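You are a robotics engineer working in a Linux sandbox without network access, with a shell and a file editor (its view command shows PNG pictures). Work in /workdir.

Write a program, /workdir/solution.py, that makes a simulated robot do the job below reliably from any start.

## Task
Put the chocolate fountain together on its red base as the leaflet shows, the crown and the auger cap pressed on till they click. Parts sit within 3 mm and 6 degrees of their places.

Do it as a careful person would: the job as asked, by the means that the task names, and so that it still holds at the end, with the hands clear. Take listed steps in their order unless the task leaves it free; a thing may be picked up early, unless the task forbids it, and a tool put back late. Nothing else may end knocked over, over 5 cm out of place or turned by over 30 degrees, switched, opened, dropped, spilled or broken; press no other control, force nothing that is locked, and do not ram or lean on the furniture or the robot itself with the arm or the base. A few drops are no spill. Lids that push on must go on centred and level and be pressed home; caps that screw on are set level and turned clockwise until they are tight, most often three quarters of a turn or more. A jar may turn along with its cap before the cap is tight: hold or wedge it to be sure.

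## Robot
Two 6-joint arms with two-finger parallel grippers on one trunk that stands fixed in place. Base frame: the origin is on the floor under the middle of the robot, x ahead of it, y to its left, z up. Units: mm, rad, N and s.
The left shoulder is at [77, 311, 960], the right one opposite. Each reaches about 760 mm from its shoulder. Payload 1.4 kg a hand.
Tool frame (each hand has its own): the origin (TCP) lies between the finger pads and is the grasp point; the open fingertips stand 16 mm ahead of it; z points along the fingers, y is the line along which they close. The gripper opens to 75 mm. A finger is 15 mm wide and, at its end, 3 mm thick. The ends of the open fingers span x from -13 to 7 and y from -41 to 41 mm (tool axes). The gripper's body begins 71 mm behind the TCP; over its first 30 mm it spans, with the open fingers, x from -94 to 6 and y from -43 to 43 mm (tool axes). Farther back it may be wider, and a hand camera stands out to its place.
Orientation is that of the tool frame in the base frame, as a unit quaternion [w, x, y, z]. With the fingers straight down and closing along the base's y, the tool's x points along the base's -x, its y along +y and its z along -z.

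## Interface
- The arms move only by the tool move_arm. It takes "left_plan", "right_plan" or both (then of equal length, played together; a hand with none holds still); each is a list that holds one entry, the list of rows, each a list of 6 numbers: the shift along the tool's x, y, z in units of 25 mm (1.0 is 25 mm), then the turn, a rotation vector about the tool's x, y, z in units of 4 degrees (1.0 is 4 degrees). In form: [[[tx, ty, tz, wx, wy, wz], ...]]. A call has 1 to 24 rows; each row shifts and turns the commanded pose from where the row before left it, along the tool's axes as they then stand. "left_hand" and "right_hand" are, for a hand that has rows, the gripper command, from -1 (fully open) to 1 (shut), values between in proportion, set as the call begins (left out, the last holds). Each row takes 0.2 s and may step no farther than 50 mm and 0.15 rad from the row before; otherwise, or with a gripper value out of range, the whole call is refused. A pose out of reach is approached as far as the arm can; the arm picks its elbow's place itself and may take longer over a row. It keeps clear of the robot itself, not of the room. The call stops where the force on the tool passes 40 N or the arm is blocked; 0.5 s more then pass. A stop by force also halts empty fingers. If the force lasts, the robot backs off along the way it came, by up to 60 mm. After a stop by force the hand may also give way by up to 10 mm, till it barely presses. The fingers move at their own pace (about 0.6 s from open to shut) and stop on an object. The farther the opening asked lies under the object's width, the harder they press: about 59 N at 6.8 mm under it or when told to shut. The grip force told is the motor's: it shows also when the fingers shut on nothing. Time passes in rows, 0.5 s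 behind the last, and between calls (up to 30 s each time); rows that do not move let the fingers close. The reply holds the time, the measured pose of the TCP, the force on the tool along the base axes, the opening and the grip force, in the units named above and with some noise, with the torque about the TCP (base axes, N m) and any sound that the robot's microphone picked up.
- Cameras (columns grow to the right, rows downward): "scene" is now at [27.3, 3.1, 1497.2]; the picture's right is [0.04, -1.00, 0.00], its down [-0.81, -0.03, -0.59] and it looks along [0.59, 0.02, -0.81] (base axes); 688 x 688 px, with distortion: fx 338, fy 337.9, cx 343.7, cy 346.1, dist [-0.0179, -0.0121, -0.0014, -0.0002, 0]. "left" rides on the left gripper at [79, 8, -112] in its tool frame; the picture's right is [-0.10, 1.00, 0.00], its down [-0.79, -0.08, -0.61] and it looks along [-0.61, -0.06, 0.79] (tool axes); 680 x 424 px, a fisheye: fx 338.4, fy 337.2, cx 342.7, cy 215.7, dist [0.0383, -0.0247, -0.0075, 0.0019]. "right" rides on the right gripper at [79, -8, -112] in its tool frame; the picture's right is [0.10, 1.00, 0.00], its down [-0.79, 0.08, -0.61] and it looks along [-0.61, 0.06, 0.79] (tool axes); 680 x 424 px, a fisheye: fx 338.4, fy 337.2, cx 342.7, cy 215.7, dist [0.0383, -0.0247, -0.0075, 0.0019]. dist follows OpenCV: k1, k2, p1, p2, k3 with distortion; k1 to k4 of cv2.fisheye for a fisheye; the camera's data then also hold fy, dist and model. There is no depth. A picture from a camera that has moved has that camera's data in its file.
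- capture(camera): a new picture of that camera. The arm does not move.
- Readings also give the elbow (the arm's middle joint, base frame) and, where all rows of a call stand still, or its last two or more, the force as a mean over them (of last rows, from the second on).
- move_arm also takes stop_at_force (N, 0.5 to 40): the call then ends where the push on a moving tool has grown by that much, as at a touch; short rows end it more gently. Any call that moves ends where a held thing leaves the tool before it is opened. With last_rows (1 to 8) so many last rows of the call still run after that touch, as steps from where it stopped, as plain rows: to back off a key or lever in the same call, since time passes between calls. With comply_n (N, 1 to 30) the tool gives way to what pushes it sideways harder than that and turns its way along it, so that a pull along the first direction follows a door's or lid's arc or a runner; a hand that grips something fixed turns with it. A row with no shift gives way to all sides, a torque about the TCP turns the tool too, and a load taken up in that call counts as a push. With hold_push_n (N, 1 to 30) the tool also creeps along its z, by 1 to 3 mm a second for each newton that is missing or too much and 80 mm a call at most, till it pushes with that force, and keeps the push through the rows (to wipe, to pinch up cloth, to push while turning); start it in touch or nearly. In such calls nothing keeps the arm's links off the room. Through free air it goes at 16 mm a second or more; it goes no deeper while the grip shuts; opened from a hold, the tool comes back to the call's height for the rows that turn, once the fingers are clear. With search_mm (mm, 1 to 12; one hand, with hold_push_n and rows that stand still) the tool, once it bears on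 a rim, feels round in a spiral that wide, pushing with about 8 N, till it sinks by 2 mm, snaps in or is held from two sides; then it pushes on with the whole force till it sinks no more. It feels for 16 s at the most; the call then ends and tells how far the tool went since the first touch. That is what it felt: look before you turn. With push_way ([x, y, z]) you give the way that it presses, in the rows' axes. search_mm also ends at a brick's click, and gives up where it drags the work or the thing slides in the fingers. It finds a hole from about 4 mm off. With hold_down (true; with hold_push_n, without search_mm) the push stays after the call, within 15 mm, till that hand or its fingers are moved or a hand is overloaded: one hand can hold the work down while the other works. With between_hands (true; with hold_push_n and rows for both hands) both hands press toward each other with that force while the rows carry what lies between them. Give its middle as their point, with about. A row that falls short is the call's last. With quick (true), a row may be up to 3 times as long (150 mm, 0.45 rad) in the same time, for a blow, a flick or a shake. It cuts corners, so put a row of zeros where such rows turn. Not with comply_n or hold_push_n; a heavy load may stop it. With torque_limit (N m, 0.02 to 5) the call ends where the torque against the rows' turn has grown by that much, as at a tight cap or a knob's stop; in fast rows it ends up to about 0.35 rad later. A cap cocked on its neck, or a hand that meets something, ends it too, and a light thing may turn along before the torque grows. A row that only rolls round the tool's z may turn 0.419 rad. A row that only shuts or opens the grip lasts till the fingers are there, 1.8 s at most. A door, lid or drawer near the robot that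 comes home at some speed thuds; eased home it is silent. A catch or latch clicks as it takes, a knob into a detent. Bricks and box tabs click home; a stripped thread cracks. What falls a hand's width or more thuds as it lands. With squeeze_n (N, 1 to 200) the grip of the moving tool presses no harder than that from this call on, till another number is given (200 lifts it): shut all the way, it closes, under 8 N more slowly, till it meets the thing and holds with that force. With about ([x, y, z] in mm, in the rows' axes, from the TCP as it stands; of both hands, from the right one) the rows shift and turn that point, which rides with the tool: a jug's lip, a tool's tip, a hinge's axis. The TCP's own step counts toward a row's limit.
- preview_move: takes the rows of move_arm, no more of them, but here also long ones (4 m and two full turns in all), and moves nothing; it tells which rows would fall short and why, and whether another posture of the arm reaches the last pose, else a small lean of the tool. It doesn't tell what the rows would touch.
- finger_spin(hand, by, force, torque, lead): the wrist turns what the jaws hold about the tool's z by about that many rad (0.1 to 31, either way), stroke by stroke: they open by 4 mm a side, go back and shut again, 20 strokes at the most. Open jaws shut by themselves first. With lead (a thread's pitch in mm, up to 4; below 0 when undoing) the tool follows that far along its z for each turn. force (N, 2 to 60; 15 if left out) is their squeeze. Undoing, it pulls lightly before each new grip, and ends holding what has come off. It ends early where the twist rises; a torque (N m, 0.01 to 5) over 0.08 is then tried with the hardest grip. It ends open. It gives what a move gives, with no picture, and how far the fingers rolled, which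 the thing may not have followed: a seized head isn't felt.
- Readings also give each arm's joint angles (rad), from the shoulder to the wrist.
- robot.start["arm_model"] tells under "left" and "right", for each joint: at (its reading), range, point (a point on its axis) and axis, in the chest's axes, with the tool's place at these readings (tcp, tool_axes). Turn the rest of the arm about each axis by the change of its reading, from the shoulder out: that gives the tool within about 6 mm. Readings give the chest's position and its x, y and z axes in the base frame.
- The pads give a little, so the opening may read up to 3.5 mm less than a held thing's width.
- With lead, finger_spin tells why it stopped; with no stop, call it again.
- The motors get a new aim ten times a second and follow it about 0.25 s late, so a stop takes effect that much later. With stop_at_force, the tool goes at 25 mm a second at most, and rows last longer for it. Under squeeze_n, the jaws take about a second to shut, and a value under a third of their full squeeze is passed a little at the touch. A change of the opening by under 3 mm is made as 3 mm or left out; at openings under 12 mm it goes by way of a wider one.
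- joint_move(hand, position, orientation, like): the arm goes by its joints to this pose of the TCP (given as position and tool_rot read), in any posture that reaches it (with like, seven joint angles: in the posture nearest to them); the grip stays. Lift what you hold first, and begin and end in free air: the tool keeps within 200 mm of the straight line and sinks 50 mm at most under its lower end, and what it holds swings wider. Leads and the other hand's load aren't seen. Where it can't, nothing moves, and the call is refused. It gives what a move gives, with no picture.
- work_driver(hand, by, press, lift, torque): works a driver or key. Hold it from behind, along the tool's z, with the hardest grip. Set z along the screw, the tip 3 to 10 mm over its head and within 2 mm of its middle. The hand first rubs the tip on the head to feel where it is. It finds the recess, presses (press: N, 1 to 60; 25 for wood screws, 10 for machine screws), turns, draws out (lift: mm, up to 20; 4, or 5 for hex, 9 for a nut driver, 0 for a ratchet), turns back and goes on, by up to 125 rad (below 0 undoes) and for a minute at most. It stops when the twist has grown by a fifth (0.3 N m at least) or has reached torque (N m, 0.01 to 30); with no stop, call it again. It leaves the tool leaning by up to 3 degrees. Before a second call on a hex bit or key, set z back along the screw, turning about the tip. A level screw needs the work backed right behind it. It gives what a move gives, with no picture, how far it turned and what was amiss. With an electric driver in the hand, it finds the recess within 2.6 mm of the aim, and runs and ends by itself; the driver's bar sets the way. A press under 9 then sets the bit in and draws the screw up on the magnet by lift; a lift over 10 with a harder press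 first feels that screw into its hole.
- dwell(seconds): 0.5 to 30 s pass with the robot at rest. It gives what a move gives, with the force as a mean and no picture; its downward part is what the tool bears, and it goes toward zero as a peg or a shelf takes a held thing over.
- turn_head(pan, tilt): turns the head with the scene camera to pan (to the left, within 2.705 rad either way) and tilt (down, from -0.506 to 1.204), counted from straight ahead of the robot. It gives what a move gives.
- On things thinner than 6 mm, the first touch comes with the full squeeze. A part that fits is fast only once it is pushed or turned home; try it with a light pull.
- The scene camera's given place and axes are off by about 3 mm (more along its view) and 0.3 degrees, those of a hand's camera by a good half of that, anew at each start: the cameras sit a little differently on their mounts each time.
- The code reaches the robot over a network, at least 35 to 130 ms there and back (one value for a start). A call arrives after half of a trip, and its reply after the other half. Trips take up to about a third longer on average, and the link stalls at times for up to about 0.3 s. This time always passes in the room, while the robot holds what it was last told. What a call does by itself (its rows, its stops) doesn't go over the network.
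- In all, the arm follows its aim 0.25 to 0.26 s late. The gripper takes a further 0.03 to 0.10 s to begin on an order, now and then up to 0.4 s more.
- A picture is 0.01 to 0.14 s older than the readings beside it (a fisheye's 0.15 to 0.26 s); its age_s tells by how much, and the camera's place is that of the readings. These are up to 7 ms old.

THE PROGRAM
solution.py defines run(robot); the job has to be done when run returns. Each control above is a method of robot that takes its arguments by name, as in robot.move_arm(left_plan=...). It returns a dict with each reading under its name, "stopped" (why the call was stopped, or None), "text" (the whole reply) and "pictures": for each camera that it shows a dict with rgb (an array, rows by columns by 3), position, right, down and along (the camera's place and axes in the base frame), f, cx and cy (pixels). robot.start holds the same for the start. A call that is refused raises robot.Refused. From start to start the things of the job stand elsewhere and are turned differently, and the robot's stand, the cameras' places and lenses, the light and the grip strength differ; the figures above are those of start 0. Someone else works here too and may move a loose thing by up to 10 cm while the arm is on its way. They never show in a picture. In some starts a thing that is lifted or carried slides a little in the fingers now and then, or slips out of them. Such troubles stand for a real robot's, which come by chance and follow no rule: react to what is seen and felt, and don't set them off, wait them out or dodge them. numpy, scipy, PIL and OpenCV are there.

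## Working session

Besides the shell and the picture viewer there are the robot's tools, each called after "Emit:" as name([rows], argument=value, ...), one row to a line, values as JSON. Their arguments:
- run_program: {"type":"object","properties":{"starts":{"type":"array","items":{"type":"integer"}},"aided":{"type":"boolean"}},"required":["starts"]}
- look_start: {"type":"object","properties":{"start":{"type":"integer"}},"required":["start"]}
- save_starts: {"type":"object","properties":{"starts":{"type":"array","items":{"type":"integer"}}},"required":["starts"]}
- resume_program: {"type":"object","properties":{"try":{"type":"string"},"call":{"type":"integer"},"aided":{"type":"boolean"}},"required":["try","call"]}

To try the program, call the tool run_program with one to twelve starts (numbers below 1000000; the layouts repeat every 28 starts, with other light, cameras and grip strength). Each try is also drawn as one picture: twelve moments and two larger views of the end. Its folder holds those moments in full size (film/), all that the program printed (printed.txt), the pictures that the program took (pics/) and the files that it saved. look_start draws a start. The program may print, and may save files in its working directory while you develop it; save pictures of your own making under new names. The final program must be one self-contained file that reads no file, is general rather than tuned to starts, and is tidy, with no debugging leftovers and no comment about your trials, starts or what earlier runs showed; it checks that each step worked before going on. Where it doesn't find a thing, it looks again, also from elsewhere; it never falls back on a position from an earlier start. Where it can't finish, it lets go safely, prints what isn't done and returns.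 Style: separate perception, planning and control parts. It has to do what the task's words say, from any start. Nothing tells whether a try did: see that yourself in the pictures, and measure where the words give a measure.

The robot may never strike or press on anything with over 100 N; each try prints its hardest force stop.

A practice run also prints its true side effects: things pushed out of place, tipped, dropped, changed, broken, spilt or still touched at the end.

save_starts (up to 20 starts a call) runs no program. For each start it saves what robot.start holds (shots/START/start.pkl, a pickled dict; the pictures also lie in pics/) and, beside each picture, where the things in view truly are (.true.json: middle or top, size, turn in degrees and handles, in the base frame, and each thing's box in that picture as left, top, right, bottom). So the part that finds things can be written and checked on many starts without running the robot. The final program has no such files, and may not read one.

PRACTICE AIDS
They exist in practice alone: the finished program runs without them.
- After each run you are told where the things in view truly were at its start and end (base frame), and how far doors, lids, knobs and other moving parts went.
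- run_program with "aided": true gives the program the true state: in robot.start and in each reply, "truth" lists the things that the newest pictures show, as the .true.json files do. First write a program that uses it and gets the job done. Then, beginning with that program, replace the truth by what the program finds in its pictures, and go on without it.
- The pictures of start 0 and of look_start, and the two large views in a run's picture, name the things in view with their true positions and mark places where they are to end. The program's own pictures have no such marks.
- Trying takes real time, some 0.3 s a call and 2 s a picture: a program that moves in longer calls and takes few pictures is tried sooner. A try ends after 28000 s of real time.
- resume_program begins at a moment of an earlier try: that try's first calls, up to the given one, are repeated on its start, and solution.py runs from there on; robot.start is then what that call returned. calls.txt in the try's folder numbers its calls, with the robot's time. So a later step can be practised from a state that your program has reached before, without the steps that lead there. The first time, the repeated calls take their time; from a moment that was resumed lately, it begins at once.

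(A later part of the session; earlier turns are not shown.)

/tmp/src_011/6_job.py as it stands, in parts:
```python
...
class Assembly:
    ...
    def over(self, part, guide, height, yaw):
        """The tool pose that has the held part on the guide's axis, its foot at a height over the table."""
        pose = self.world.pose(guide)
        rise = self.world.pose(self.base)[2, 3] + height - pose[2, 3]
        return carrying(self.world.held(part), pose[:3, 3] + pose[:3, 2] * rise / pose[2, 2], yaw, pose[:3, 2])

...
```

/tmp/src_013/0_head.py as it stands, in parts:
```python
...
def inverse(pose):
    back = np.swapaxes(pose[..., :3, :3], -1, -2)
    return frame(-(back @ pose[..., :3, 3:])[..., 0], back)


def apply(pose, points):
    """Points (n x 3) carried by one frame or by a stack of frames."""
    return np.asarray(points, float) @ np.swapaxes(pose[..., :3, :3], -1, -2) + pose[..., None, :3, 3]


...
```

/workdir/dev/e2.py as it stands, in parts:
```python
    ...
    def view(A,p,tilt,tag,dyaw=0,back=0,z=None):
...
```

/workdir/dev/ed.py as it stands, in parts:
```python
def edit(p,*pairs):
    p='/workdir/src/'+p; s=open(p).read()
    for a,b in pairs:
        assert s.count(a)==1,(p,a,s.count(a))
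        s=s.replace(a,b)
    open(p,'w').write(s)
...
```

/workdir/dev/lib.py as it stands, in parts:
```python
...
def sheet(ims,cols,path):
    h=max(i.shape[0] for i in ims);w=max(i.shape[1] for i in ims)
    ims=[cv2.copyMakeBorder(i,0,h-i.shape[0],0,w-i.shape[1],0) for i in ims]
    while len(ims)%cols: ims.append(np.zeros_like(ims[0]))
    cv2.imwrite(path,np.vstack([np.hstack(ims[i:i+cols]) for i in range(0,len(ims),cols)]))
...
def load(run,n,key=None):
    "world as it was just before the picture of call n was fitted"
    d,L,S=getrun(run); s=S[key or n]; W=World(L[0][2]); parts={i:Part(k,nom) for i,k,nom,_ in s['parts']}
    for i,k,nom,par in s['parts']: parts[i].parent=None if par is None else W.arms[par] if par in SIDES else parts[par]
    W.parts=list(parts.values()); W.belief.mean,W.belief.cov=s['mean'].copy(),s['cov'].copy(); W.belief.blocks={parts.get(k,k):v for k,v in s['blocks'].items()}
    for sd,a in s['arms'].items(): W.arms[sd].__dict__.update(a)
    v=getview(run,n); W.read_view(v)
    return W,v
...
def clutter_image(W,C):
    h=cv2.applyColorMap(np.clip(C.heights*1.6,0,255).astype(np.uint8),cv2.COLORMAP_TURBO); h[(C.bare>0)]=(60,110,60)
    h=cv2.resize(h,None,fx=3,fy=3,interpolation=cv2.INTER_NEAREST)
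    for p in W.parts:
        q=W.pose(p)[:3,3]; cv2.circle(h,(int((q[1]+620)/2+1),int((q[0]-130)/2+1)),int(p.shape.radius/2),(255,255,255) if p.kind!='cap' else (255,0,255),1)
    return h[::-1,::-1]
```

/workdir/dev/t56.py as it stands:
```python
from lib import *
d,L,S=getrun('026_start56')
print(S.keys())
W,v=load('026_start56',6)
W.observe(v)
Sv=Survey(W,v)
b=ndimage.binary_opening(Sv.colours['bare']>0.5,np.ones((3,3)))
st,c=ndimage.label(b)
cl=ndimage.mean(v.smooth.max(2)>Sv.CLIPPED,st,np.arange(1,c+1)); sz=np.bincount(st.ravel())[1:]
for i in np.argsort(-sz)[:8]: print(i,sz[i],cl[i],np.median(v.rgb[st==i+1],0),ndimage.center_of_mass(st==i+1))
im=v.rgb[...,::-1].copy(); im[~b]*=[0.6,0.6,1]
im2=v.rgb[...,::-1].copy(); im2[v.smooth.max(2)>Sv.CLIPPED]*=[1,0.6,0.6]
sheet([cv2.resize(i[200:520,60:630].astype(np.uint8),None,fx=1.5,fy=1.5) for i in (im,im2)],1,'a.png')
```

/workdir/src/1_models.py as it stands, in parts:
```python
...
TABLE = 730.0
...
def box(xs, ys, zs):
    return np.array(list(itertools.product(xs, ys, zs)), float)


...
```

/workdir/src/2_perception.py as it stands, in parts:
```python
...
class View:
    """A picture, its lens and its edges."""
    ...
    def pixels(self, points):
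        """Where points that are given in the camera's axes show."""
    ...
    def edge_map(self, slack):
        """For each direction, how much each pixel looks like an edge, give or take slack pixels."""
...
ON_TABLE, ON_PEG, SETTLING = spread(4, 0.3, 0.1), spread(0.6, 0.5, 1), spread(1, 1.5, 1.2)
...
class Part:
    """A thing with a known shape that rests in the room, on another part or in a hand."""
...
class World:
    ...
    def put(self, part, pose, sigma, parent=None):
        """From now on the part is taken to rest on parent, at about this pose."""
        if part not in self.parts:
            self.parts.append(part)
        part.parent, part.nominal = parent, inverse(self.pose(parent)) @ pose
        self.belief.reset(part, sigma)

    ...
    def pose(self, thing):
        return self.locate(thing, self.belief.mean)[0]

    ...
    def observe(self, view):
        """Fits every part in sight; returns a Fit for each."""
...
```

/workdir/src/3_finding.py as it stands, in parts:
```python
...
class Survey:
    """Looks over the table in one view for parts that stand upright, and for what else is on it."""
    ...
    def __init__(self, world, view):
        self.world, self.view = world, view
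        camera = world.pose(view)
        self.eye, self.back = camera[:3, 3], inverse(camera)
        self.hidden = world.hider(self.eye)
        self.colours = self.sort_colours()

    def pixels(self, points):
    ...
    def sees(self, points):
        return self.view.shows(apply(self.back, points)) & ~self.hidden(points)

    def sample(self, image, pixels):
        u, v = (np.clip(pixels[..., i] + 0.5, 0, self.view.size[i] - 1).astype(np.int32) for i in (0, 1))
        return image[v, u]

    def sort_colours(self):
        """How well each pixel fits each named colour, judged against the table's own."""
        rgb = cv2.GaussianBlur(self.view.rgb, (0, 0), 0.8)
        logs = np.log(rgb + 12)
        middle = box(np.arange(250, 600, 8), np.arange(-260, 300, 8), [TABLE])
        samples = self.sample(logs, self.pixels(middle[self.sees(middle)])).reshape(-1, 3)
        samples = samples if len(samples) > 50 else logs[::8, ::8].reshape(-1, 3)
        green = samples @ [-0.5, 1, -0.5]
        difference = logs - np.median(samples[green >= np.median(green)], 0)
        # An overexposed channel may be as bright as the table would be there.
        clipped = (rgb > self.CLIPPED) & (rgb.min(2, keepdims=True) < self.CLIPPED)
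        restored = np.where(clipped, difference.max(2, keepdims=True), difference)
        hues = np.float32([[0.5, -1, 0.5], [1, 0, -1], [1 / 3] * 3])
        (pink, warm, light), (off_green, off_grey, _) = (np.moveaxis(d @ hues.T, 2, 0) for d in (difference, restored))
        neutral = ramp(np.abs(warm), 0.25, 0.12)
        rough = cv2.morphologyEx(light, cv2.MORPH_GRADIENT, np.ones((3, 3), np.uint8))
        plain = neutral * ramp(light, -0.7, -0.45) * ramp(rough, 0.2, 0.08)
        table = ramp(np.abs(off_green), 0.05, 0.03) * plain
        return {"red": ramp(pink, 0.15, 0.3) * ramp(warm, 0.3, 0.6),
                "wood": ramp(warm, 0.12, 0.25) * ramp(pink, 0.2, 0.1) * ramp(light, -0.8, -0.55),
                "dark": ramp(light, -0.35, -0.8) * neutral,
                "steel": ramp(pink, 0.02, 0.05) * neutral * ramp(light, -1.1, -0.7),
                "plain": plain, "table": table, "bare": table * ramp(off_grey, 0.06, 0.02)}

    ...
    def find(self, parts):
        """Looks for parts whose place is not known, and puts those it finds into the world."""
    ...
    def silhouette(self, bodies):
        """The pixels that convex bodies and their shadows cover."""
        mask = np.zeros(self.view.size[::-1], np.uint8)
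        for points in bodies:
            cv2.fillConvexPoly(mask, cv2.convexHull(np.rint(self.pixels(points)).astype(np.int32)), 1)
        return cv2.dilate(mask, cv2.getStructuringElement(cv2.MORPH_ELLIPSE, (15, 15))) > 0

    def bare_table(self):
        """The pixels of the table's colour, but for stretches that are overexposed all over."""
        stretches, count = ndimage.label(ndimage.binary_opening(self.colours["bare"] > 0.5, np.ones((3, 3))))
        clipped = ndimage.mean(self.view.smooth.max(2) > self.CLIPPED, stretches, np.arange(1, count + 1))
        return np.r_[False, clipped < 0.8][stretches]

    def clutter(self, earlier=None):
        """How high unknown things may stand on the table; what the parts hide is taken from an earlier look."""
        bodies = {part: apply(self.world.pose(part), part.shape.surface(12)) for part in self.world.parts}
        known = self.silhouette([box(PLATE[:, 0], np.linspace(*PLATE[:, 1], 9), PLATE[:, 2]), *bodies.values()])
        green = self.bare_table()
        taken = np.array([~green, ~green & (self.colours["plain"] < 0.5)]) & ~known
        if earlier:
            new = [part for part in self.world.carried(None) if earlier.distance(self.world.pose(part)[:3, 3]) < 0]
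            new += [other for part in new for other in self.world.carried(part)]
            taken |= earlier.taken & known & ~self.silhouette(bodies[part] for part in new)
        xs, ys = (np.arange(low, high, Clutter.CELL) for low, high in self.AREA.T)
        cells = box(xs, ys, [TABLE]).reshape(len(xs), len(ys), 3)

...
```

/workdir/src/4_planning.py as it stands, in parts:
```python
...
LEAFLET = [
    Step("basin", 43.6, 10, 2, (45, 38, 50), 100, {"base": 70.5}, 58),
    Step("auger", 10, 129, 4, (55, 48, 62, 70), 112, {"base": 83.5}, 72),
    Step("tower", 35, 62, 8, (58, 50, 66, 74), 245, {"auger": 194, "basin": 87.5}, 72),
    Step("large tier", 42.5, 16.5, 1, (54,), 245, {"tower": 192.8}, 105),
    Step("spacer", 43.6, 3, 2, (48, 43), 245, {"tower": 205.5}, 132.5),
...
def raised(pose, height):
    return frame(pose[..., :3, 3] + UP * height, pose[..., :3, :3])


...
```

View /workdir/dev/a.png

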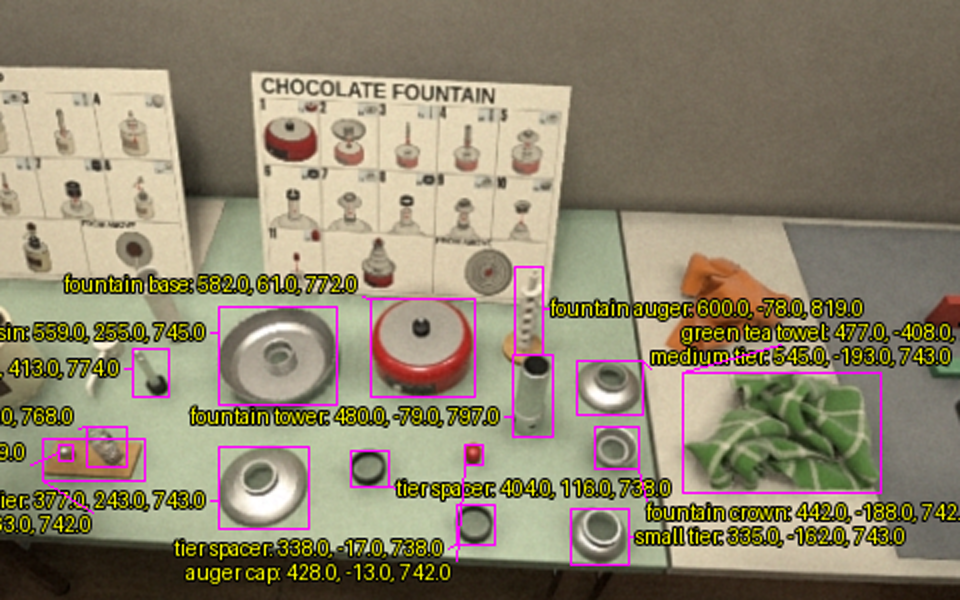

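```bash
cd /workdir/dev; export OMP_NUM_THREADS=1 OPENBLAS_NUM_THREADS=1; sed -i "s/load('026_start56',6)/load('026_start56',5)/" t56.py; python t56.py
```

```text
dict_keys([5])
3 61687 0.956927715726166 [255. 255. 255.] (np.float64(333.9124612965455), np.float64(312.07790944607456))
12 14520 0.9990358126721763 [255. 255. 255.] (np.float64(420.3146694214876), np.float64(557.9726584022038))
8 6013 1.0 [255. 255. 255.] (np.float64(264.3432562780642), np.float64(32.1425245301846))
35 3067 1.0 [255. 255. 255.] (np.float64(635.8822954026737), np.float64(652.3025758069775))
29 2590 0.9077220077220077 [255. 255. 255.] (np.float64(480.4111969111969), np.float64(123.9996138996139))
14 908 1.0 [255. 255. 255.] (np.float64(349.45925110132157), np.float64(304.84140969162996))
0 897 0.9866220735785953 [255. 255. 255.] (np.float64(176.07692307692307), np.float64(17.41917502787068))
13 892 1.0 [255. 255. 255.] (np.float64(344.87219730941706), np.float64(380.84753363228697))
```

View /workdir/dev/a.png

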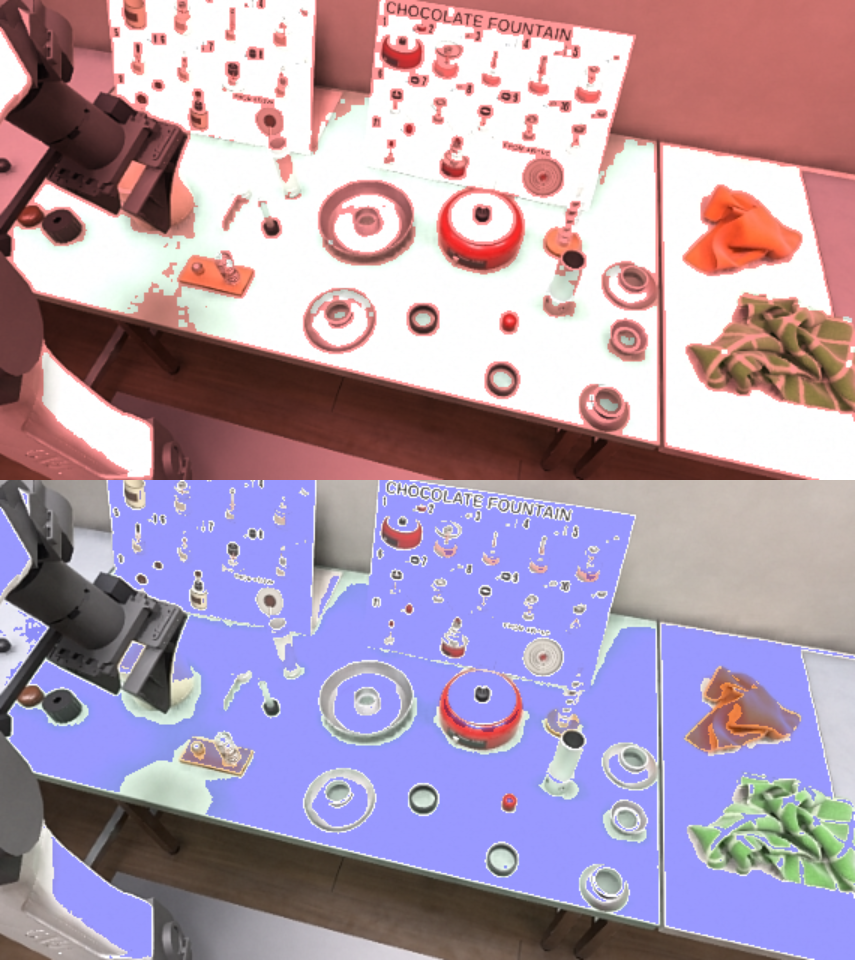

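```bash
cd /workdir; sed -n 1,500p src/2_perception.py
```

```text
# ============================================================== Perception

class View:
    """A picture, its lens and its edges."""

    DIRECTIONS = 12

    def __init__(self, camera, picture):
        self.camera = camera
        axes = np.transpose([picture["right"], picture["down"], picture["along"]])
        self.given = frame(picture["position"], Rotation.from_matrix(axes).as_matrix())
        self.focal = np.array([picture["f"], picture["fy"]])
        self.centre = np.array([picture["cx"], picture["cy"]])
        self.dist, self.fisheye = picture["dist"], picture["model"] == "fisheye"
        self.rgb = picture["rgb"].astype(np.float32)
        self.size = np.array(self.rgb.shape[1::-1])
        self.smooth = cv2.GaussianBlur(self.rgb, (0, 0), 0.6)
        self.edge_maps = {}

    def pixels(self, points):
        """Where points that are given in the camera's axes show."""
        k, (x, y, z) = self.dist, np.moveaxis(points, -1, 0)
        if self.fisheye:
            r = np.hypot(x, y) + 1e-9
            t = np.arctan2(r, z)
            gain = t * np.polyval([k[3], k[2], k[1], k[0], 1], t * t) / r
            return np.stack([x * gain, y * gain], -1) * self.focal + self.centre
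        x, y = x / np.maximum(z, 1), y / np.maximum(z, 1)
        r2 = np.minimum(x * x + y * y, 3)
        gain = 1 + r2 * (k[0] + r2 * (k[1] + r2 * k[4]))
        return np.stack([x * gain + 2 * k[2] * x * y + k[3] * (r2 + 2 * x * x),
                         y * gain + k[2] * (r2 + 2 * y * y) + 2 * k[3] * x * y], -1) * self.focal + self.centre

    def shows(self, points):
        pixels = self.pixels(points)
        inside = np.all((pixels > 4) & (pixels < self.size - 5), -1)
        return inside & (angle_between(points, UP) < 58 * DEG)

    def normals(self, points, tangents):
        along = unit(self.pixels(points + 0.1 * tangents) - self.pixels(points))
        return along[:, ::-1] * [-1, 1]

    def edge_map(self, slack):
        """For each direction, how much each pixel looks like an edge, give or take slack pixels."""
        if slack not in self.edge_maps:
            if slack:
                disc = cv2.getStructuringElement(cv2.MORPH_ELLIPSE, (2 * slack + 1,) * 2)
                maps = [cv2.GaussianBlur(cv2.dilate(m, disc), (0, 0), 0.6 * slack) for m in self.edge_map(0)]
            else:
                image = cv2.GaussianBlur(22 * np.sqrt(self.rgb + 8), (0, 0), 0.9)
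                gx, gy = (cv2.Sobel(image, cv2.CV_32F, *d, scale=1 / 8) for d in ((1, 0), (0, 1)))
                xx, xy, yy = (cv2.transform(m, np.full((1, 3), 1 / 3)) for m in (gx * gx, gx * gy, gy * gy))
                power = xx + yy + 1e-6
                clear = np.sqrt(power) / (np.sqrt(power) + 4)
                maps = []
                for a in np.arange(self.DIRECTIONS) * np.pi / self.DIRECTIONS:
                    c, s = np.float32(np.cos(a)), np.float32(np.sin(a))
                    share = (c * c * xx + 2 * c * s * xy + s * s * yy) / power
                    maps.append(clear * (np.square(np.square(share)) - 0.27))
            self.edge_maps[slack] = np.array(maps)
        return self.edge_maps[slack]

    def edginess(self, pixels, normals, slack=0):
        """The edge map's value for line points; pixels may hold many placings of the same points."""
        direction = np.rint(np.arctan2(normals[:, 1], normals[:, 0]) / np.pi * self.DIRECTIONS).astype(int)
        u, v = (np.clip(pixels[..., i] + 0.5, 0, self.size[i] - 1).astype(np.int32) for i in (0, 1))
        return self.edge_map(slack)[direction % self.DIRECTIONS, v, u]

    def nearest_edges(self, pixels, normals, reach):
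        """How far along its normal each line point has an edge, its strength, and whether it runs along the line."""
        joined = (np.linalg.norm(np.diff(pixels, axis=0), axis=1) < 5) & (np.sum(normals[1:] * normals[:-1], 1) > 0.85)
        index = np.arange(len(pixels))
        before, after = index - np.r_[False, joined], index + np.r_[joined, False]

        def along_lines(values):
            for _ in range(2):
                values = (values[before] + values + values[after]) / 3
            return values

        step = 0.5
        offsets = np.arange(-reach - 1, reach + 1.01, step)
        tangents, profile = normals[:, ::-1] * [-1, 1], 0
        for aside in (-0.8, 0.8):
            grid = (pixels + aside * tangents)[:, None] + offsets[:, None] * normals[:, None]
            profile = profile + cv2.remap(self.smooth, grid.astype(np.float32), None, cv2.INTER_CUBIC,
                                          borderMode=cv2.BORDER_REPLICATE) / 2
        slope = np.sqrt(np.mean(along_lines(profile[:, 2:] - profile[:, :-2]) ** 2, 2)) / (2 * step)
        a, b, c = slope[:, :-2], slope[:, 1:-1], slope[:, 2:]
        peak = (b >= a) & (b > c)
        offsets = offsets[2:-2] + peak * step * 0.5 * (a - c) / np.minimum(a - 2 * b + c, -1e-6)
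        best = np.argmax(peak * b / (b + 4) * np.exp(-0.5 * (offsets / (0.6 * reach)) ** 2), 1)
        offsets, strength = offsets[index, best], (b * peak)[index, best]
        parallel = along_lines(self.edginess(pixels + offsets[:, None] * normals, normals)) > 0.05
        return offsets, strength, parallel


class Belief:
    """A Gaussian over named blocks of numbers."""

    def __init__(self):
        self.mean, self.cov, self.blocks = np.zeros(0), np.zeros((0, 0)), {}

    def reset(self, name, sigma, mean=0.0):
        """Makes a block independent of the rest; sigma is a vector or a root of the covariance."""
        root = np.diag(sigma) if np.ndim(sigma) == 1 else sigma
        if name not in self.blocks:
            self.blocks[name] = np.arange(len(root)) + len(self.mean)
            self.mean, self.cov = np.pad(self.mean, (0, len(root))), np.pad(self.cov, (0, len(root)))
        self.fade(self.blocks[name], 0, root @ root.T)
        self.mean[self.blocks[name]] = mean

    def fade(self, index, keep, noise):
        """Scales some of the numbers by keep and adds noise with the given covariance."""
        scale = np.ones(len(self.mean))
        scale[index] = keep
        self.mean, self.cov = self.mean * scale, self.cov * np.outer(scale, scale)
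        self.cov[np.ix_(index, index)] += noise


class ArmState:
    """An arm's readings and a model of how its true pose differs from them.

    The errors are six rows of six: joint offsets, sag under load, play, slack that changes with
    the posture, and the misplacement of the arm's foot and of the camera on the hand."""

    SIGMA = np.array([np.array([1, 1, 1, 3.5, 1.5, 3.5]) * DEG,
                      np.array([0, 0.03, 0.08, 0.3, 0.7, 0]) * DEG,
                      np.array([0.08, 0.03, 0.03, 0.04, 0.05, 0.05]) * DEG,
                      np.array([0.05, 0.05, 0.05, 0.08, 0.08, 0.08]) * DEG,
                      [12, 12, 12, 0.3 * DEG, 0.8 * DEG, 0.3 * DEG],
                      [1.1, 1.1, 2.2, 0.25 * DEG, 0.25 * DEG, 0.25 * DEG]])
    USUAL = np.array([[0] * 6, [0, 0.04, 0, 0.4, 0.5, 0], [0.12, 0.01, 0.01, 0.02, 0.05, 0.05],
                      [0] * 6, [0] * 6, [0] * 6]) * DEG
    PLAY = 0.12 * DEG

    def __init__(self, side, start, belief):
        self.side, self.belief = side, belief
        self.kinematics = Kinematics(start["arm_model"][side], start["chest position"])
        self.mount = inverse(self.kinematics.rest) @ View(side, start["pictures"][side]).given
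        belief.reset(side, self.SIGMA.ravel(), self.USUAL.ravel())
        self.block = belief.blocks[side]
        self.q, self.lag = self.kinematics.at, np.zeros(6)
        self.push = 0.0     # with which the tool bears down on something, in N
        self.read(start)

    def read(self, reply):
        w, x, y, z = reply[self.side + "_tool_rot"]
        self.gap = reply[self.side + "_finger_gap"]
        self.force = np.array(reply[self.side + "_force"])
        self.move_to(frame(reply[self.side + "_position"], Rotation.from_quat([x, y, z, w]).as_matrix()))

    def move_to(self, reading):
        q = self.kinematics.joints(reading)
        q = q if np.all(np.isfinite(q)) else self.q
        travel = q - self.q
        keep = np.exp(-np.abs(travel) / 0.2 - np.linalg.norm(travel) / 1.0)
        self.belief.fade(self.block[18:24], keep, np.diag((1 - keep ** 2) * self.SIGMA[3] ** 2))
        self.reading, self.q, self.lag = reading, q, np.clip(self.lag - travel / self.PLAY, -1, 1)
        self.weight, self.levers = self.kinematics.torques(q), self.kinematics.levers(q)
        self.leftover = inverse(self.kinematics.tool(q)) @ reading

    @property
    def load(self):
        return self.weight + self.push * self.levers

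    def errors(self, mean):
        """The joints' errors, and the frame by which the whole arm is misplaced."""
        offset, sag, play, slack, stand, _ = mean[self.block].reshape(6, 6)
        foot = frame(self.kinematics.foot)
        return offset + sag * self.load + play * self.lag + slack, foot @ nudge(stand) @ inverse(foot)

    def tool(self, mean):
        """The true pose of the tool, and how it twists with each number of the belief."""
        bent, stand = self.errors(mean)
        points, axes = self.kinematics.skeleton(self.q + bent)
        screws = adjoint(stand) @ np.vstack([np.cross(points, axes).T, axes.T])
        jacobian = np.zeros((6, len(mean)))
        jacobian[:, self.block[:30]] = np.hstack([screws, screws * self.load, screws * self.lag, screws,
                                                  adjoint(frame(self.kinematics.foot))])
        return stand @ self.kinematics.tool(self.q + bent) @ self.leftover, jacobian

    def camera(self, mean):
        pose, jacobian = self.tool(mean)
        pose = pose @ self.mount @ nudge(mean[self.block[30:]])
        jacobian[:, self.block[30:]] = adjoint(pose)
        return pose, jacobian

    def joints_for(self, pose):
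        """What the joints read when the tool truly has the pose (or each of a stack of poses)."""
        bent, stand = self.errors(self.belief.mean)
        return self.kinematics.joints(inverse(stand) @ pose @ inverse(self.leftover)) - bent

    def true_tool(self, q):
        bent, stand = self.errors(self.belief.mean)
        return stand @ self.kinematics.tool(q + bent) @ self.leftover


def spread(aside, height, lean):
    return np.array([aside, aside, height, lean * DEG, lean * DEG, 0])


# How unsure a part's pose is when it has just been found or let go, and how much it may
# shift from one look to the next.
ON_TABLE, ON_PEG, SETTLING = spread(4, 0.3, 0.1), spread(0.6, 0.5, 1), spread(1, 1.5, 1.2)
TIPPING, ASKEW, MOVED = spread(2, 0.5, 1.5), spread(3, 8, 4), spread(45, 0, 0)
HELD_CREEP, STACK_CREEP, WOBBLE = spread(0.1, 0.15, 0.15), spread(0.08, 0.03, 0.08), spread(0.2, 0.1, 0.4)
IN_FINGERS = np.array([1.8, 0.5, 1.8, 0.7 * DEG, 3 * DEG, 0.7 * DEG])


@dataclass(eq=False)
class Part:
    """A thing with a known shape that rests in the room, on another part or in a hand."""
    kind: str
    nominal: np.ndarray = None
    parent: object = None

    @property
    def shape(self):
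        return SHAPES[self.kind]


@dataclass
class Fit:
    """How well a part's lines lie on a picture's edges, and how unlikely that place was."""
    points: int
    quality: float
    surprise: float

    @property
    def good(self):
        return self.quality > 0.45 + 0.6 / np.sqrt(self.points) and self.surprise < 30


def good_share(fits):
    """How many of the lines in sight belong to good fits."""
    fits = [fit for fit in fits if fit]
    return sum(fit.points for fit in fits if fit.good) / max(1, sum(fit.points for fit in fits))


class World:
    """What is known of the arms, the cameras and the parts."""

    SPACING = 3.0
    FEWEST = 14

    def __init__(self, start):
        self.belief, self.parts, self.missed = Belief(), [], []
        self.belief.reset("scene", [3, 3, 10, 0.4 * DEG, 0.4 * DEG, 0.4 * DEG])
        self.belief.reset("misfit", np.zeros(6))
        self.arms = {side: ArmState(side, start, self.belief) for side in SIDES}
        self.random = np.random.default_rng(0)

    def read(self, reply):
        for arm in self.arms.values():
            arm.read(reply)

    def read_view(self, view):
        """A hand's picture tells where its arm has come to rest."""
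        if view.camera in self.arms:
            arm = self.arms[view.camera]
            arm.move_to(view.given @ inverse(arm.mount))

    def put(self, part, pose, sigma, parent=None):
        """From now on the part is taken to rest on parent, at about this pose."""
        if part not in self.parts:
            self.parts.append(part)
        part.parent, part.nominal = parent, inverse(self.pose(parent)) @ pose
        self.belief.reset(part, sigma)

    def forget(self, part):
        """The part's place is no longer known, nor that of what rests on it."""
        for other in self.carried(part):
            self.forget(other)
        self.parts.remove(part)

    def miss(self, part):
        """A close look has not shown the part where it was taken to be."""
        self.missed.append((part.kind, self.pose(part)[:3, 3]))
        self.forget(part)

    def misses(self, kind, spot):
        return sum(kind == other and np.linalg.norm(spot - place) < 12 for other, place in self.missed)

    def carried(self, carrier):
        return [part for part in self.parts if part.parent is carrier]

    def take(self, part, arm, doubt=1, slide=0):
        """From now on the part is taken to be centred between the arm's fingers, and lower by slide."""
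        held = inverse(self.pose(arm)) @ self.pose(part) @ frame(-UP * slide)
        held = frame(held[:3, 3] * [1, 0, 1], aligning(held[:3, 2], unit(held[:3, 2] * [1, 0, 1])) @ held[:3, :3])
        self.put(part, self.pose(arm) @ held, adjoint(inverse(held)) * IN_FINGERS * doubt, arm)

    @contextlib.contextmanager
    def supposing(self, part):
        """Whatever is learnt within is dropped again."""
        saved = self.belief.mean.copy(), self.belief.cov.copy(), part.nominal
        yield
        self.belief.mean, self.belief.cov, part.nominal = saved

    def loosen(self, part, sigma):
        self.belief.fade(self.belief.blocks[part], 1, np.diag(sigma ** 2))

    def room(self, spots):
        """How far each spot on the table is from the nearest part that stands on it."""
        return np.min([np.linalg.norm(self.pose(part)[:2, 3] - spots[..., :2], axis=-1) - part.shape.radius
                       for part in self.carried(None)] + [np.full(spots.shape[:-1], np.inf)], 0)

    def locate(self, thing, mean):
        """The pose of a part, a tool or a view's camera, with its jacobian."""
        if thing is None:
            return np.eye(4), np.zeros((6, len(mean)))
        if isinstance(thing, ArmState):
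            return thing.tool(mean)
        if isinstance(thing, Part):
            pose, jacobian = self.locate(thing.parent, mean)
            block = self.belief.blocks[thing]
            pose = pose @ thing.nominal @ nudge(mean[block])
            jacobian[:, block] = adjoint(pose)
            return pose, jacobian
        if thing.camera in self.arms:
            return self.arms[thing.camera].camera(mean)
        block, place = self.belief.blocks["scene"], frame(thing.given[:3, 3])
        jacobian = np.zeros((6, len(mean)))
        jacobian[:, block] = adjoint(place)
        return place @ nudge(mean[block]) @ inverse(place) @ thing.given, jacobian

    def pose(self, thing):
        return self.locate(thing, self.belief.mean)[0]

    def held(self, part):
        """A part's pose in the frame of what carries it."""
        return part.nominal @ nudge(self.belief.mean[self.belief.blocks[part]])

    def hider(self, eye):
        """A function that tells which points the parts and the arms hide from the eye."""
        bodies = [(part.shape, inverse(self.pose(part))) for part in self.parts]
        hulls, balls = [ConvexHull(box(*PLATE.T)).equations], []
        for arm in self.arms.values():
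            tool = self.pose(arm)
            for piece in hand_pieces(arm.gap):
                planes = ConvexHull(apply(tool, piece)).equations - [0, 0, 0, 1.5]
                if np.max(planes @ np.r_[eye, 1]) > 0:
                    hulls.append(planes)
            balls += zip(*link_balls(arm.kinematics, arm.q))

        def hidden(points):
            rays = points - eye
            result = np.zeros(len(points), bool)

            def passes(centre, radius):
                share = np.clip(rays @ (centre - eye) / np.sum(rays * rays, 1), 0, 1)
                return np.linalg.norm(eye + share[:, None] * rays - centre, axis=1) < radius

            for centre, radius in balls:
                result |= passes(centre, radius)
            for shape, back in bodies:
                middle = apply(inverse(back), [UP * shape.height / 2])[0]
                near = ~result & passes(middle, np.hypot(shape.radius, shape.height / 2))
                if near.any():
                    result[near] = shape.hides(apply(back, points[near]), apply(back, [eye])[0])
            for planes in hulls:
                a, b = points @ planes[:, :3].T + planes[:, 3], planes @ np.r_[eye, 1]
                share = a / np.where(a == b, 1e-9, a - b)
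                result |= np.where(a > b, share, 0).max(1).clip(0) < np.where(a < b, share, 1).min(1).clip(None, 1)
            return result

        return hidden

    def lines(self, view, part, hidden):
        """The points of the part's lines that the view should show, and their directions."""
        pose = self.pose(part)
        seen = inverse(self.pose(view)) @ pose
        eye = inverse(seen)[:3, 3]
        points, tangents = part.shape.outline(eye, self.SPACING * np.linalg.norm(eye) / view.focal[0])
        keep = view.shows(apply(seen, points))
        keep[keep] = ~hidden(apply(pose, points[keep]))
        return points[keep], tangents[keep]

    def project(self, view, part, points, tangents, mean):
        """Pixels and normals of line points, how they move with the part's twist, and that twist's jacobian."""
        (camera, camera_jacobian), (pose, jacobian) = self.locate(view, mean), self.locate(part, mean)
        misfit = self.belief.blocks["misfit"]
        jacobian = adjoint(inverse(pose)) @ (jacobian - camera_jacobian)
        jacobian[:, misfit] = np.eye(6)
        seen = inverse(camera) @ pose @ nudge(mean[misfit])
        spots = apply(seen, points)
        pixels = view.pixels(spots)
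        shift = np.stack([view.pixels(spots + 0.01 * axis) - pixels for axis in seen[:3, :3].T], -1) / 0.01
        motion = np.concatenate([shift, np.cross(points[:, None], shift)], -1)
        return pixels, view.normals(spots, tangents @ seen[:3, :3].T), motion, jacobian

    def search(self, view, pixels, normals, motion):
        """The likeliest placing of the lines on the edges, in units of the columns of motion."""
        pick = slice(None, None, 1 + len(pixels) // 120)
        pixels, normals, motion = pixels[pick], normals[pick], motion[pick]
        _, spread, modes = np.linalg.svd(np.einsum("nik,ni->nk", motion, normals), full_matrices=False)
        spread /= np.sqrt(len(pixels))
        if spread[0] < 0.5:
            return np.zeros(6)
        motion = (motion @ modes.T).reshape(-1, 6).astype(np.float32)
        best, scatter = np.zeros((1, 6)), np.full(6, 1.4)
        for slack in [s for s in (2, 1) if spread[0] > 2 * s] + [0, 0]:
            count = int(np.clip(60 * np.prod(np.maximum(1, spread * scatter / (1 + slack))), 400, 12000))
            noise = self.random.normal(size=(count, 6)) * scatter * (spread > 0.3)
            trials = np.vstack([best, best[np.arange(count) % len(best)] + noise])
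            placed = pixels.astype(np.float32) + (trials.astype(np.float32) @ motion.T).reshape(len(trials), -1, 2)
            score = view.edginess(placed, normals, slack).mean(1) - 0.004 * np.sum(trials ** 2, 1)
            best = trials[np.argsort(-score)[:4 + 12 * slack]]
            scatter = np.minimum(1, (0.5 + 0.6 * slack) / (spread + 1e-9))
        return best[0] @ modes

    def fit(self, view, part, hidden):
        """Fits a part's lines to the view. A good fit goes into the belief; None: it is not in sight."""
        belief = self.belief
        points, tangents = self.lines(view, part, hidden)
        if len(points) < self.FEWEST:
            return None
        eye = (inverse(self.pose(part)) @ self.pose(view))[:3, 3] - points.mean(0)
        pixel, size = np.linalg.norm(eye) / view.focal[0], np.sqrt(points.var(0).sum())
        blurred = np.r_[0.15 * pixel, 0.15 * pixel, 0.25 * pixel * np.linalg.norm(eye) / size, [0.2 * pixel / size] * 3]
        belief.reset("misfit", adjoint(frame(points.mean(0), aligning(UP, unit(eye)))) * blurred)

        pixels, normals, motion, jacobian = self.project(view, part, points, tangents, belief.mean)
        variances, axes = np.linalg.eigh(jacobian @ belief.cov @ jacobian.T)
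        sigmas = np.sqrt(np.maximum(variances, 1e-12))
        pull = axes @ (self.search(view, pixels, normals, motion @ (axes * sigmas)) / sigmas)
        mean = belief.mean + belief.cov @ jacobian.T @ pull
        for reach in (3, 2, 2, 1.5):
            pixels, normals, motion, jacobian = self.project(view, part, points, tangents, mean)
            offsets, strength, parallel = view.nearest_edges(pixels, normals, reach)
            across = np.einsum("nik,ni->nk", motion, normals)
            target = offsets + across @ jacobian @ (mean - belief.mean)
            spread, left = jacobian @ belief.cov @ jacobian.T, offsets
            for _ in range(4):
                weight = strength ** 2 / (strength ** 2 + 9) / (1 + (3.5 * left / reach) ** 2) ** 2
                information = (across.T * weight) @ across
                damping = np.linalg.inv(np.eye(6) + information @ spread)
                pull = damping @ (across.T * weight) @ target
                left = target - across @ spread @ pull
            mean = belief.mean + belief.cov @ jacobian.T @ pull
        on_edge = (np.abs(left) < 0.9) & (strength > 1.2) & parallel
        result = Fit(len(points), np.mean(on_edge) / part.shape.showing, pull @ spread @ pull)
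        if result.good:
            gain = belief.cov @ jacobian.T
            belief.mean, belief.cov = mean, belief.cov - gain @ damping @ information @ gain.T
            belief.cov = (belief.cov + belief.cov.T) / 2
        return result

    def fit_fingers(self, view):
        """Finds how a camera sits on its hand from the outline of the open fingers."""
        fingers = Part("fingers", np.eye(4), self.arms[view.camera])
        self.belief.reset(fingers, np.zeros(6))
        return self.fit(view, fingers, lambda points: np.zeros(len(points), bool))

    def retake(self, part, views):
        """Drops what is known of how a held part sits, but for how far the views show it to have slid."""
        arm = part.parent
        room = part.shape.height + 12 - inverse(self.held(part))[2, 3]

        def merit(slide):
            with self.supposing(part):
                self.take(part, arm, 1.3, slide)
                fits = [fit for view in views if (fit := self.fit(view, part, self.hider(self.pose(view)[:3, 3])))]
            quality = sum(fit.quality * fit.points for fit in fits) / max(1, sum(fit.points for fit in fits))
            return quality - 0.08 * bool(slide)

        self.take(part, arm, 1.3, max(np.arange(-5, max(room, 6), 5), key=merit))

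    def observe(self, view):
        """Fits every part in sight; returns a Fit for each."""
        hidden = self.hider(self.pose(view)[:3, 3])
        counts = {part: len(self.lines(view, part, hidden)[0]) for part in self.parts}
        order = sorted((part for part in self.parts if counts[part] >= self.FEWEST), key=counts.get, reverse=True)
        prior, outcomes = (self.belief.mean, self.belief.cov), []
        for first in order[:3]:
            self.belief.mean, self.belief.cov = prior[0].copy(), prior[1].copy()
            fits = {part: self.fit(view, part, hidden) for part in sorted(order, key=lambda p: p is not first)}
            fits = {part: fit for part, fit in fits.items() if fit}
            support = sum(np.sqrt(fit.points) for fit in fits.values() if fit.good)
            outcomes.append((support, fits, self.belief.mean, self.belief.cov))
            if support >= 0.6 * sum(np.sqrt(fit.points) for fit in fits.values()):
                break
        if not outcomes:
            return {}
        _, fits, self.belief.mean, self.belief.cov = max(outcomes, key=lambda outcome: outcome[0])
        return fits

    def follow(self, view, carrier):
        """Fits a part and all that rests on it anew, as it may have been moved; returns whether they showed."""
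        prior = self.belief.mean.copy(), self.belief.cov.copy()
        group, hidden = [carrier, *self.carried(carrier)], self.hider(self.pose(view)[:3, 3])
        for doubt in (MOVED, MOVED / 5):
            self.loosen(carrier, doubt)
            group.sort(key=lambda part: -len(self.lines(view, part, hidden)[0]))
            if good_share([self.fit(view, part, self.hider(self.pose(view)[:3, 3])) for part in group]) > 0.6:
                return True
        self.belief.mean, self.belief.cov = prior
        return False
```

```bash
cd /workdir; python -c "
import cv2,numpy as np
for f in ('006_scene','000_scene'):
  im=cv2.imread('runs/026_start56/pics/%s.png'%f)[...,::-1]
  for (u,v) in ((370,400),(250,400),(420,440),(320,440),(220,350),(400,300),(550,400),(190,400),(480,320)): print(im[v-2:v+3,u-2:u+3].mean((0,1)).round(),end=' ')
  print()
"
```

```text
[255. 255. 255.] [254. 254. 254.] [255. 255. 255.] [255. 255. 255.] [255. 255. 255.] [249. 248. 247.] [252. 252. 246.] [219. 237. 221.] [254. 255. 255.] 
[69. 67. 67.] [255. 255. 255.] [254. 254. 254.] [250. 255. 252.] [174. 165. 162.] [75. 72. 72.] [253. 254. 247.] [254. 255. 255.] [254. 255. 255.] 
```

```bash
cd /workdir/dev; export OMP_NUM_THREADS=1 OPENBLAS_NUM_THREADS=1; cat > t_exp.py <<'E'
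from lib import *
out=[]
src=[(os.path.basename(os.path.dirname(f)),f) for f in glob.glob('/workdir/shots/*/start.pkl')]
seen=set(n for n,_ in src)
for f in sorted(glob.glob('/workdir/runs/*/log.pkl')):
    n=f.split('start')[1].split('/')[0]
    if n not in seen: seen.add(n); src.append((n,f))
for n,f in src:
    st=pickle.load(open(f,'rb'))
    if isinstance(st,list): st=st[0][2]
    try: v=View('scene',st['pictures']['scene'])
    except Exception as e: continue
    P=box(np.arange(330,560,8),np.arange(-160,200,8),[TABLE]); u=v.pixels(apply(inverse(v.given),P)).round().astype(int).clip(0,687)
    s=v.smooth[u[:,1],u[:,0]]
    g=lambda c:(st['pictures'][c]['rgb'].min(2)>246).mean()
    out.append((np.mean(s.max(1)>246),np.mean(s.min(1)>246),n,np.median(s,0),v.rgb.mean(),g('left'),g('right')))
out.sort(key=lambda o:-o[0]); print(len(out))
for o in out[:16]: print('%.2f %.2f'%o[:2],o[2],o[3].round(),'mean %.0f hands %.2f %.2f'%o[4:])
print(np.percentile([o[4] for o in out],[0,10,50,90,100]))
E
python t_exp.py
cd ..; cp solution.py /tmp/sol_keep.py; cat > solution.py <<'E'
import numpy as np
def run(robot):
    for pan,tilt in ((0.04,0.94),(0.04,0.7),(0.04,0.5),(0.04,1.2),(0.4,0.7),(-0.4,0.7)):
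        robot.turn_head(pan=pan,tilt=tilt)
        p=robot.capture(camera='scene')['pictures']['scene']; im=p['rgb']
        print(pan,tilt,im.mean().round(),np.median(im),(im.min(2)>246).mean().round(3))
E
```

```text
106
0.56 0.39 56 [238. 252. 240.] mean 174 hands 0.00 0.00
0.24 0.04 50 [173. 187. 180.] mean 145 hands 0.00 0.05
0.03 0.02 25 [207. 219. 194.] mean 135 hands 0.00 0.02
0.02 0.02 1033 [134. 139. 122.] mean 121 hands 0.00 0.00
0.02 0.01 30 [176. 191. 165.] mean 141 hands 0.00 0.00
0.02 0.00 1020 [214. 217. 191.] mean 132 hands 0.00 0.04
0.02 0.02 38 [177. 197. 180.] mean 120 hands 0.01 0.00
0.02 0.01 11 [161. 156. 134.] mean 131 hands 0.00 0.00
0.02 0.02 39 [148. 153. 140.] mean 121 hands 0.00 0.00
0.02 0.02 66 [136. 139. 125.] mean 114 hands 0.02 0.00
0.01 0.01 34 [179. 192. 170.] mean 115 hands 0.01 0.00
0.01 0.01 49 [147. 146. 132.] mean 143 hands 0.00 0.01
0.01 0.01 3 [182. 186. 158.] mean 132 hands 0.01 0.01
0.01 0.00 1005 [140. 131. 118.] mean 114 hands 0.00 0.00
0.01 0.00 1018 [164. 190. 180.] mean 131 hands 0.13 0.00
0.01 0.01 8 [179. 184. 152.] mean 125 hands 0.00 0.00
[ 91.45 100.98 115.98 132.55 174.29]
```

Emit:
run_program(starts=[56])

```text
start 56: the program ran to its end; ended at 9 s after 12 calls; force stops 0; side effects: none; picture: runs/027_start56/film.png
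truly, at the start (base frame, mm): fountain base middle [582.0, 61.0, 772.0], turned -101.0 degrees; fountain basin middle [559.0, 255.0, 745.0], turned -88.0 degrees; fountain auger middle [600.0, -78.0, 819.0], turned -84.0 degrees; fountain tower middle [480.0, -79.0, 797.0], turned 113.0 degrees; large tier middle [377.0, 243.0, 743.0], turned 34.0 degrees; tier spacer middle [404.0, 116.0, 738.0], turned -105.0 degrees; medium tier middle [545.0, -193.0, 743.0], turned -179.0 degrees; tier spacer middle [338.0, -17.0, 738.0], turned 156.0 degrees; small tier middle [335.0, -162.0, 743.0], turned -55.0 degrees; fountain crown middle [442.0, -187.0, 742.0], turned 10.0 degrees; auger cap middle [428.0, -13.0, 742.0], turned -23.0 degrees; green tea towel middle [477.0, -408.0, 747.0], its own corners [[456.0, -319.0, 731.0], [415.0, -375.0, 731.0], [550.0, -486.0, 731.0], [575.0, -361.0, 732.0]], 27% lying open; pump spring middle [400.0, 433.0, 768.0], turned -90.0 degrees
truly, at the end (base frame, mm): fountain base middle [582.0, 61.0, 772.0], turned -101.0 degrees; fountain basin middle [559.0, 255.0, 745.0], turned -88.0 degrees; fountain auger middle [600.0, -78.0, 819.0], turned -84.0 degrees; fountain tower middle [480.0, -79.0, 797.0], turned 113.0 degrees; large tier middle [377.0, 243.0, 743.0], turned 34.0 degrees; tier spacer middle [404.0, 116.0, 738.0], turned -105.0 degrees; medium tier middle [545.0, -193.0, 743.0], turned -179.0 degrees; tier spacer middle [338.0, -17.0, 738.0], turned 156.0 degrees; small tier middle [335.0, -162.0, 743.0], turned -55.0 degrees; fountain crown middle [442.0, -187.0, 742.0], turned 10.0 degrees; auger cap middle [428.0, -13.0, 742.0], turned -23.0 degrees; green tea towel middle [477.0, -408.0, 747.0], its own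 corners [[456.0, -319.0, 731.0], [415.0, -375.0, 731.0], [550.0, -486.0, 731.0], [575.0, -361.0, 732.0]], 27% lying open; pump spring middle [400.0, 433.0, 768.0], turned -90.0 degrees
0.04 0.94 174.0 188.0 0.165
0.04 0.7 184.0 195.0 0.166
0.04 0.5 188.0 194.0 0.194
0.04 1.2 161.0 164.0 0.186
0.4 0.7 179.0 189.0 0.173
-0.4 0.7 175.0 189.0 0.156
```

```bash
cd /workdir/dev; export OMP_NUM_THREADS=1 OPENBLAS_NUM_THREADS=1; cat ed.py; cat > e1.py <<'E'
from ed import *
edit('3_finding.py',
('''        middle = box(np.arange(250, 600, 8), np.arange(-260, 300, 8), [TABLE])
        samples = self.sample(logs, self.pixels(middle[self.sees(middle)])).reshape(-1, 3)
''','''        samples = self.sample(logs, self.middle).reshape(-1, 3)
'''),
('''        self.colours = self.sort_colours()
''','''        middle = box(np.arange(250, 600, 8), np.arange(-260, 300, 8), [TABLE])
        self.middle = self.pixels(middle[self.sees(middle)])
        self.colours = self.sort_colours()
'''),
('''    def bare_table(self):
        """The pixels of the table's colour, but for stretches that are overexposed all over."""
        stretches, count = ndimage.label(ndimage.binary_opening(self.colours["bare"] > 0.5, np.ones((3, 3))))
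        clipped = ndimage.mean(self.view.smooth.max(2) > self.CLIPPED, stretches, np.arange(1, count + 1))
        return np.r_[False, clipped < 0.8][stretches]
''','''    def bare_table(self, known):
        """The pixels of the table's colour.

        Where that is overexposed, it may as well be paper: then only wide areas round the parts count."""
        green = ndimage.binary_opening(self.colours["bare"] > 0.5, np.ones((3, 3)))
        stretches, count = ndimage.label(green)
        clipped = ndimage.mean(self.view.smooth.max(2) > self.CLIPPED, stretches, np.arange(1, count + 1))
        main = stretches == np.bincount(self.sample(stretches, self.middle), minlength=2)[1:].argmax() + 1
        wide = cv2.morphologyEx(np.uint8(main | known), cv2.MORPH_OPEN, disc(12)) > 0
        return np.r_[False, clipped < 0.8][stretches] | main & ndimage.binary_propagation(known & wide, mask=wide)
'''),
('green = self.bare_table()','green = self.bare_table(known)'),
('cv2.dilate(mask, cv2.getStructuringElement(cv2.MORPH_ELLIPSE, (15, 15))) > 0','cv2.dilate(mask, disc(7)) > 0'),
)
edit('2_perception.py',
('''                disc = cv2.getStructuringElement(cv2.MORPH_ELLIPSE, (2 * slack + 1,) * 2)
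                maps = [cv2.GaussianBlur(cv2.dilate(m, disc), (0, 0), 0.6 * slack) for m in self.edge_map(0)]
''','''                maps = [cv2.GaussianBlur(cv2.dilate(m, disc(slack)), (0, 0), 0.6 * slack) for m in self.edge_map(0)]
'''),
('''class View:
''','''def disc(radius):
    return cv2.getStructuringElement(cv2.MORPH_ELLIPSE, (2 * radius + 1,) * 2)


class View:
'''))
E
python e1.py; cat > t56.py <<'E'
from lib import *
W,v=load('026_start56',5)
W.observe(v)
parts=[Part(k) for k in ['base','stand']+[s.kind for s in LEAFLET if s.kind!='auger']]
print('missing',[p.kind for p in Survey(W,v).find(parts)])
for p in W.parts: print(p.kind,W.pose(p)[:3,3].round(),end='; ')
st=[p for p in W.parts if p.kind=='stand'][0]; W.put(Part('auger'),raised(W.pose(st),10),ON_PEG,st)
Sv=Survey(W,v); C=Sv.clutter()
im=v.rgb[...,::-1].copy(); im[C.taken[0]]*=[0.6,0.6,1]
sheet([cv2.resize(im[170:520,60:630].astype(np.uint8),None,fx=1.3,fy=1.3),clutter_image(W,C)],1,'a.png')
E
python t56.py
```

```text
def edit(p,*pairs):
    p='/workdir/src/'+p; s=open(p).read()
    for a,b in pairs:
        assert s.count(a)==1,(p,a,s.count(a))
        s=s.replace(a,b)
    open(p,'w').write(s)
def between(p,a,b,new):
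    p='/workdir/src/'+p; s=open(p).read(); i=s.index(a); j=s.index(b,i) if b else len(s)
    open(p,'w').write(s[:i]+new+s[j:])
missing ['medium tier', 'small tier']
spacer [403. 115. 730.]; spacer [336. -19. 730.]; cap [427. -15. 730.]; crown [ 440. -191.  730.]; tower [479. -82. 730.]; base [582.  59. 730.]; basin [558. 254. 730.]; large tier [375. 242. 730.]; stand [601. -81. 730.]; 
```

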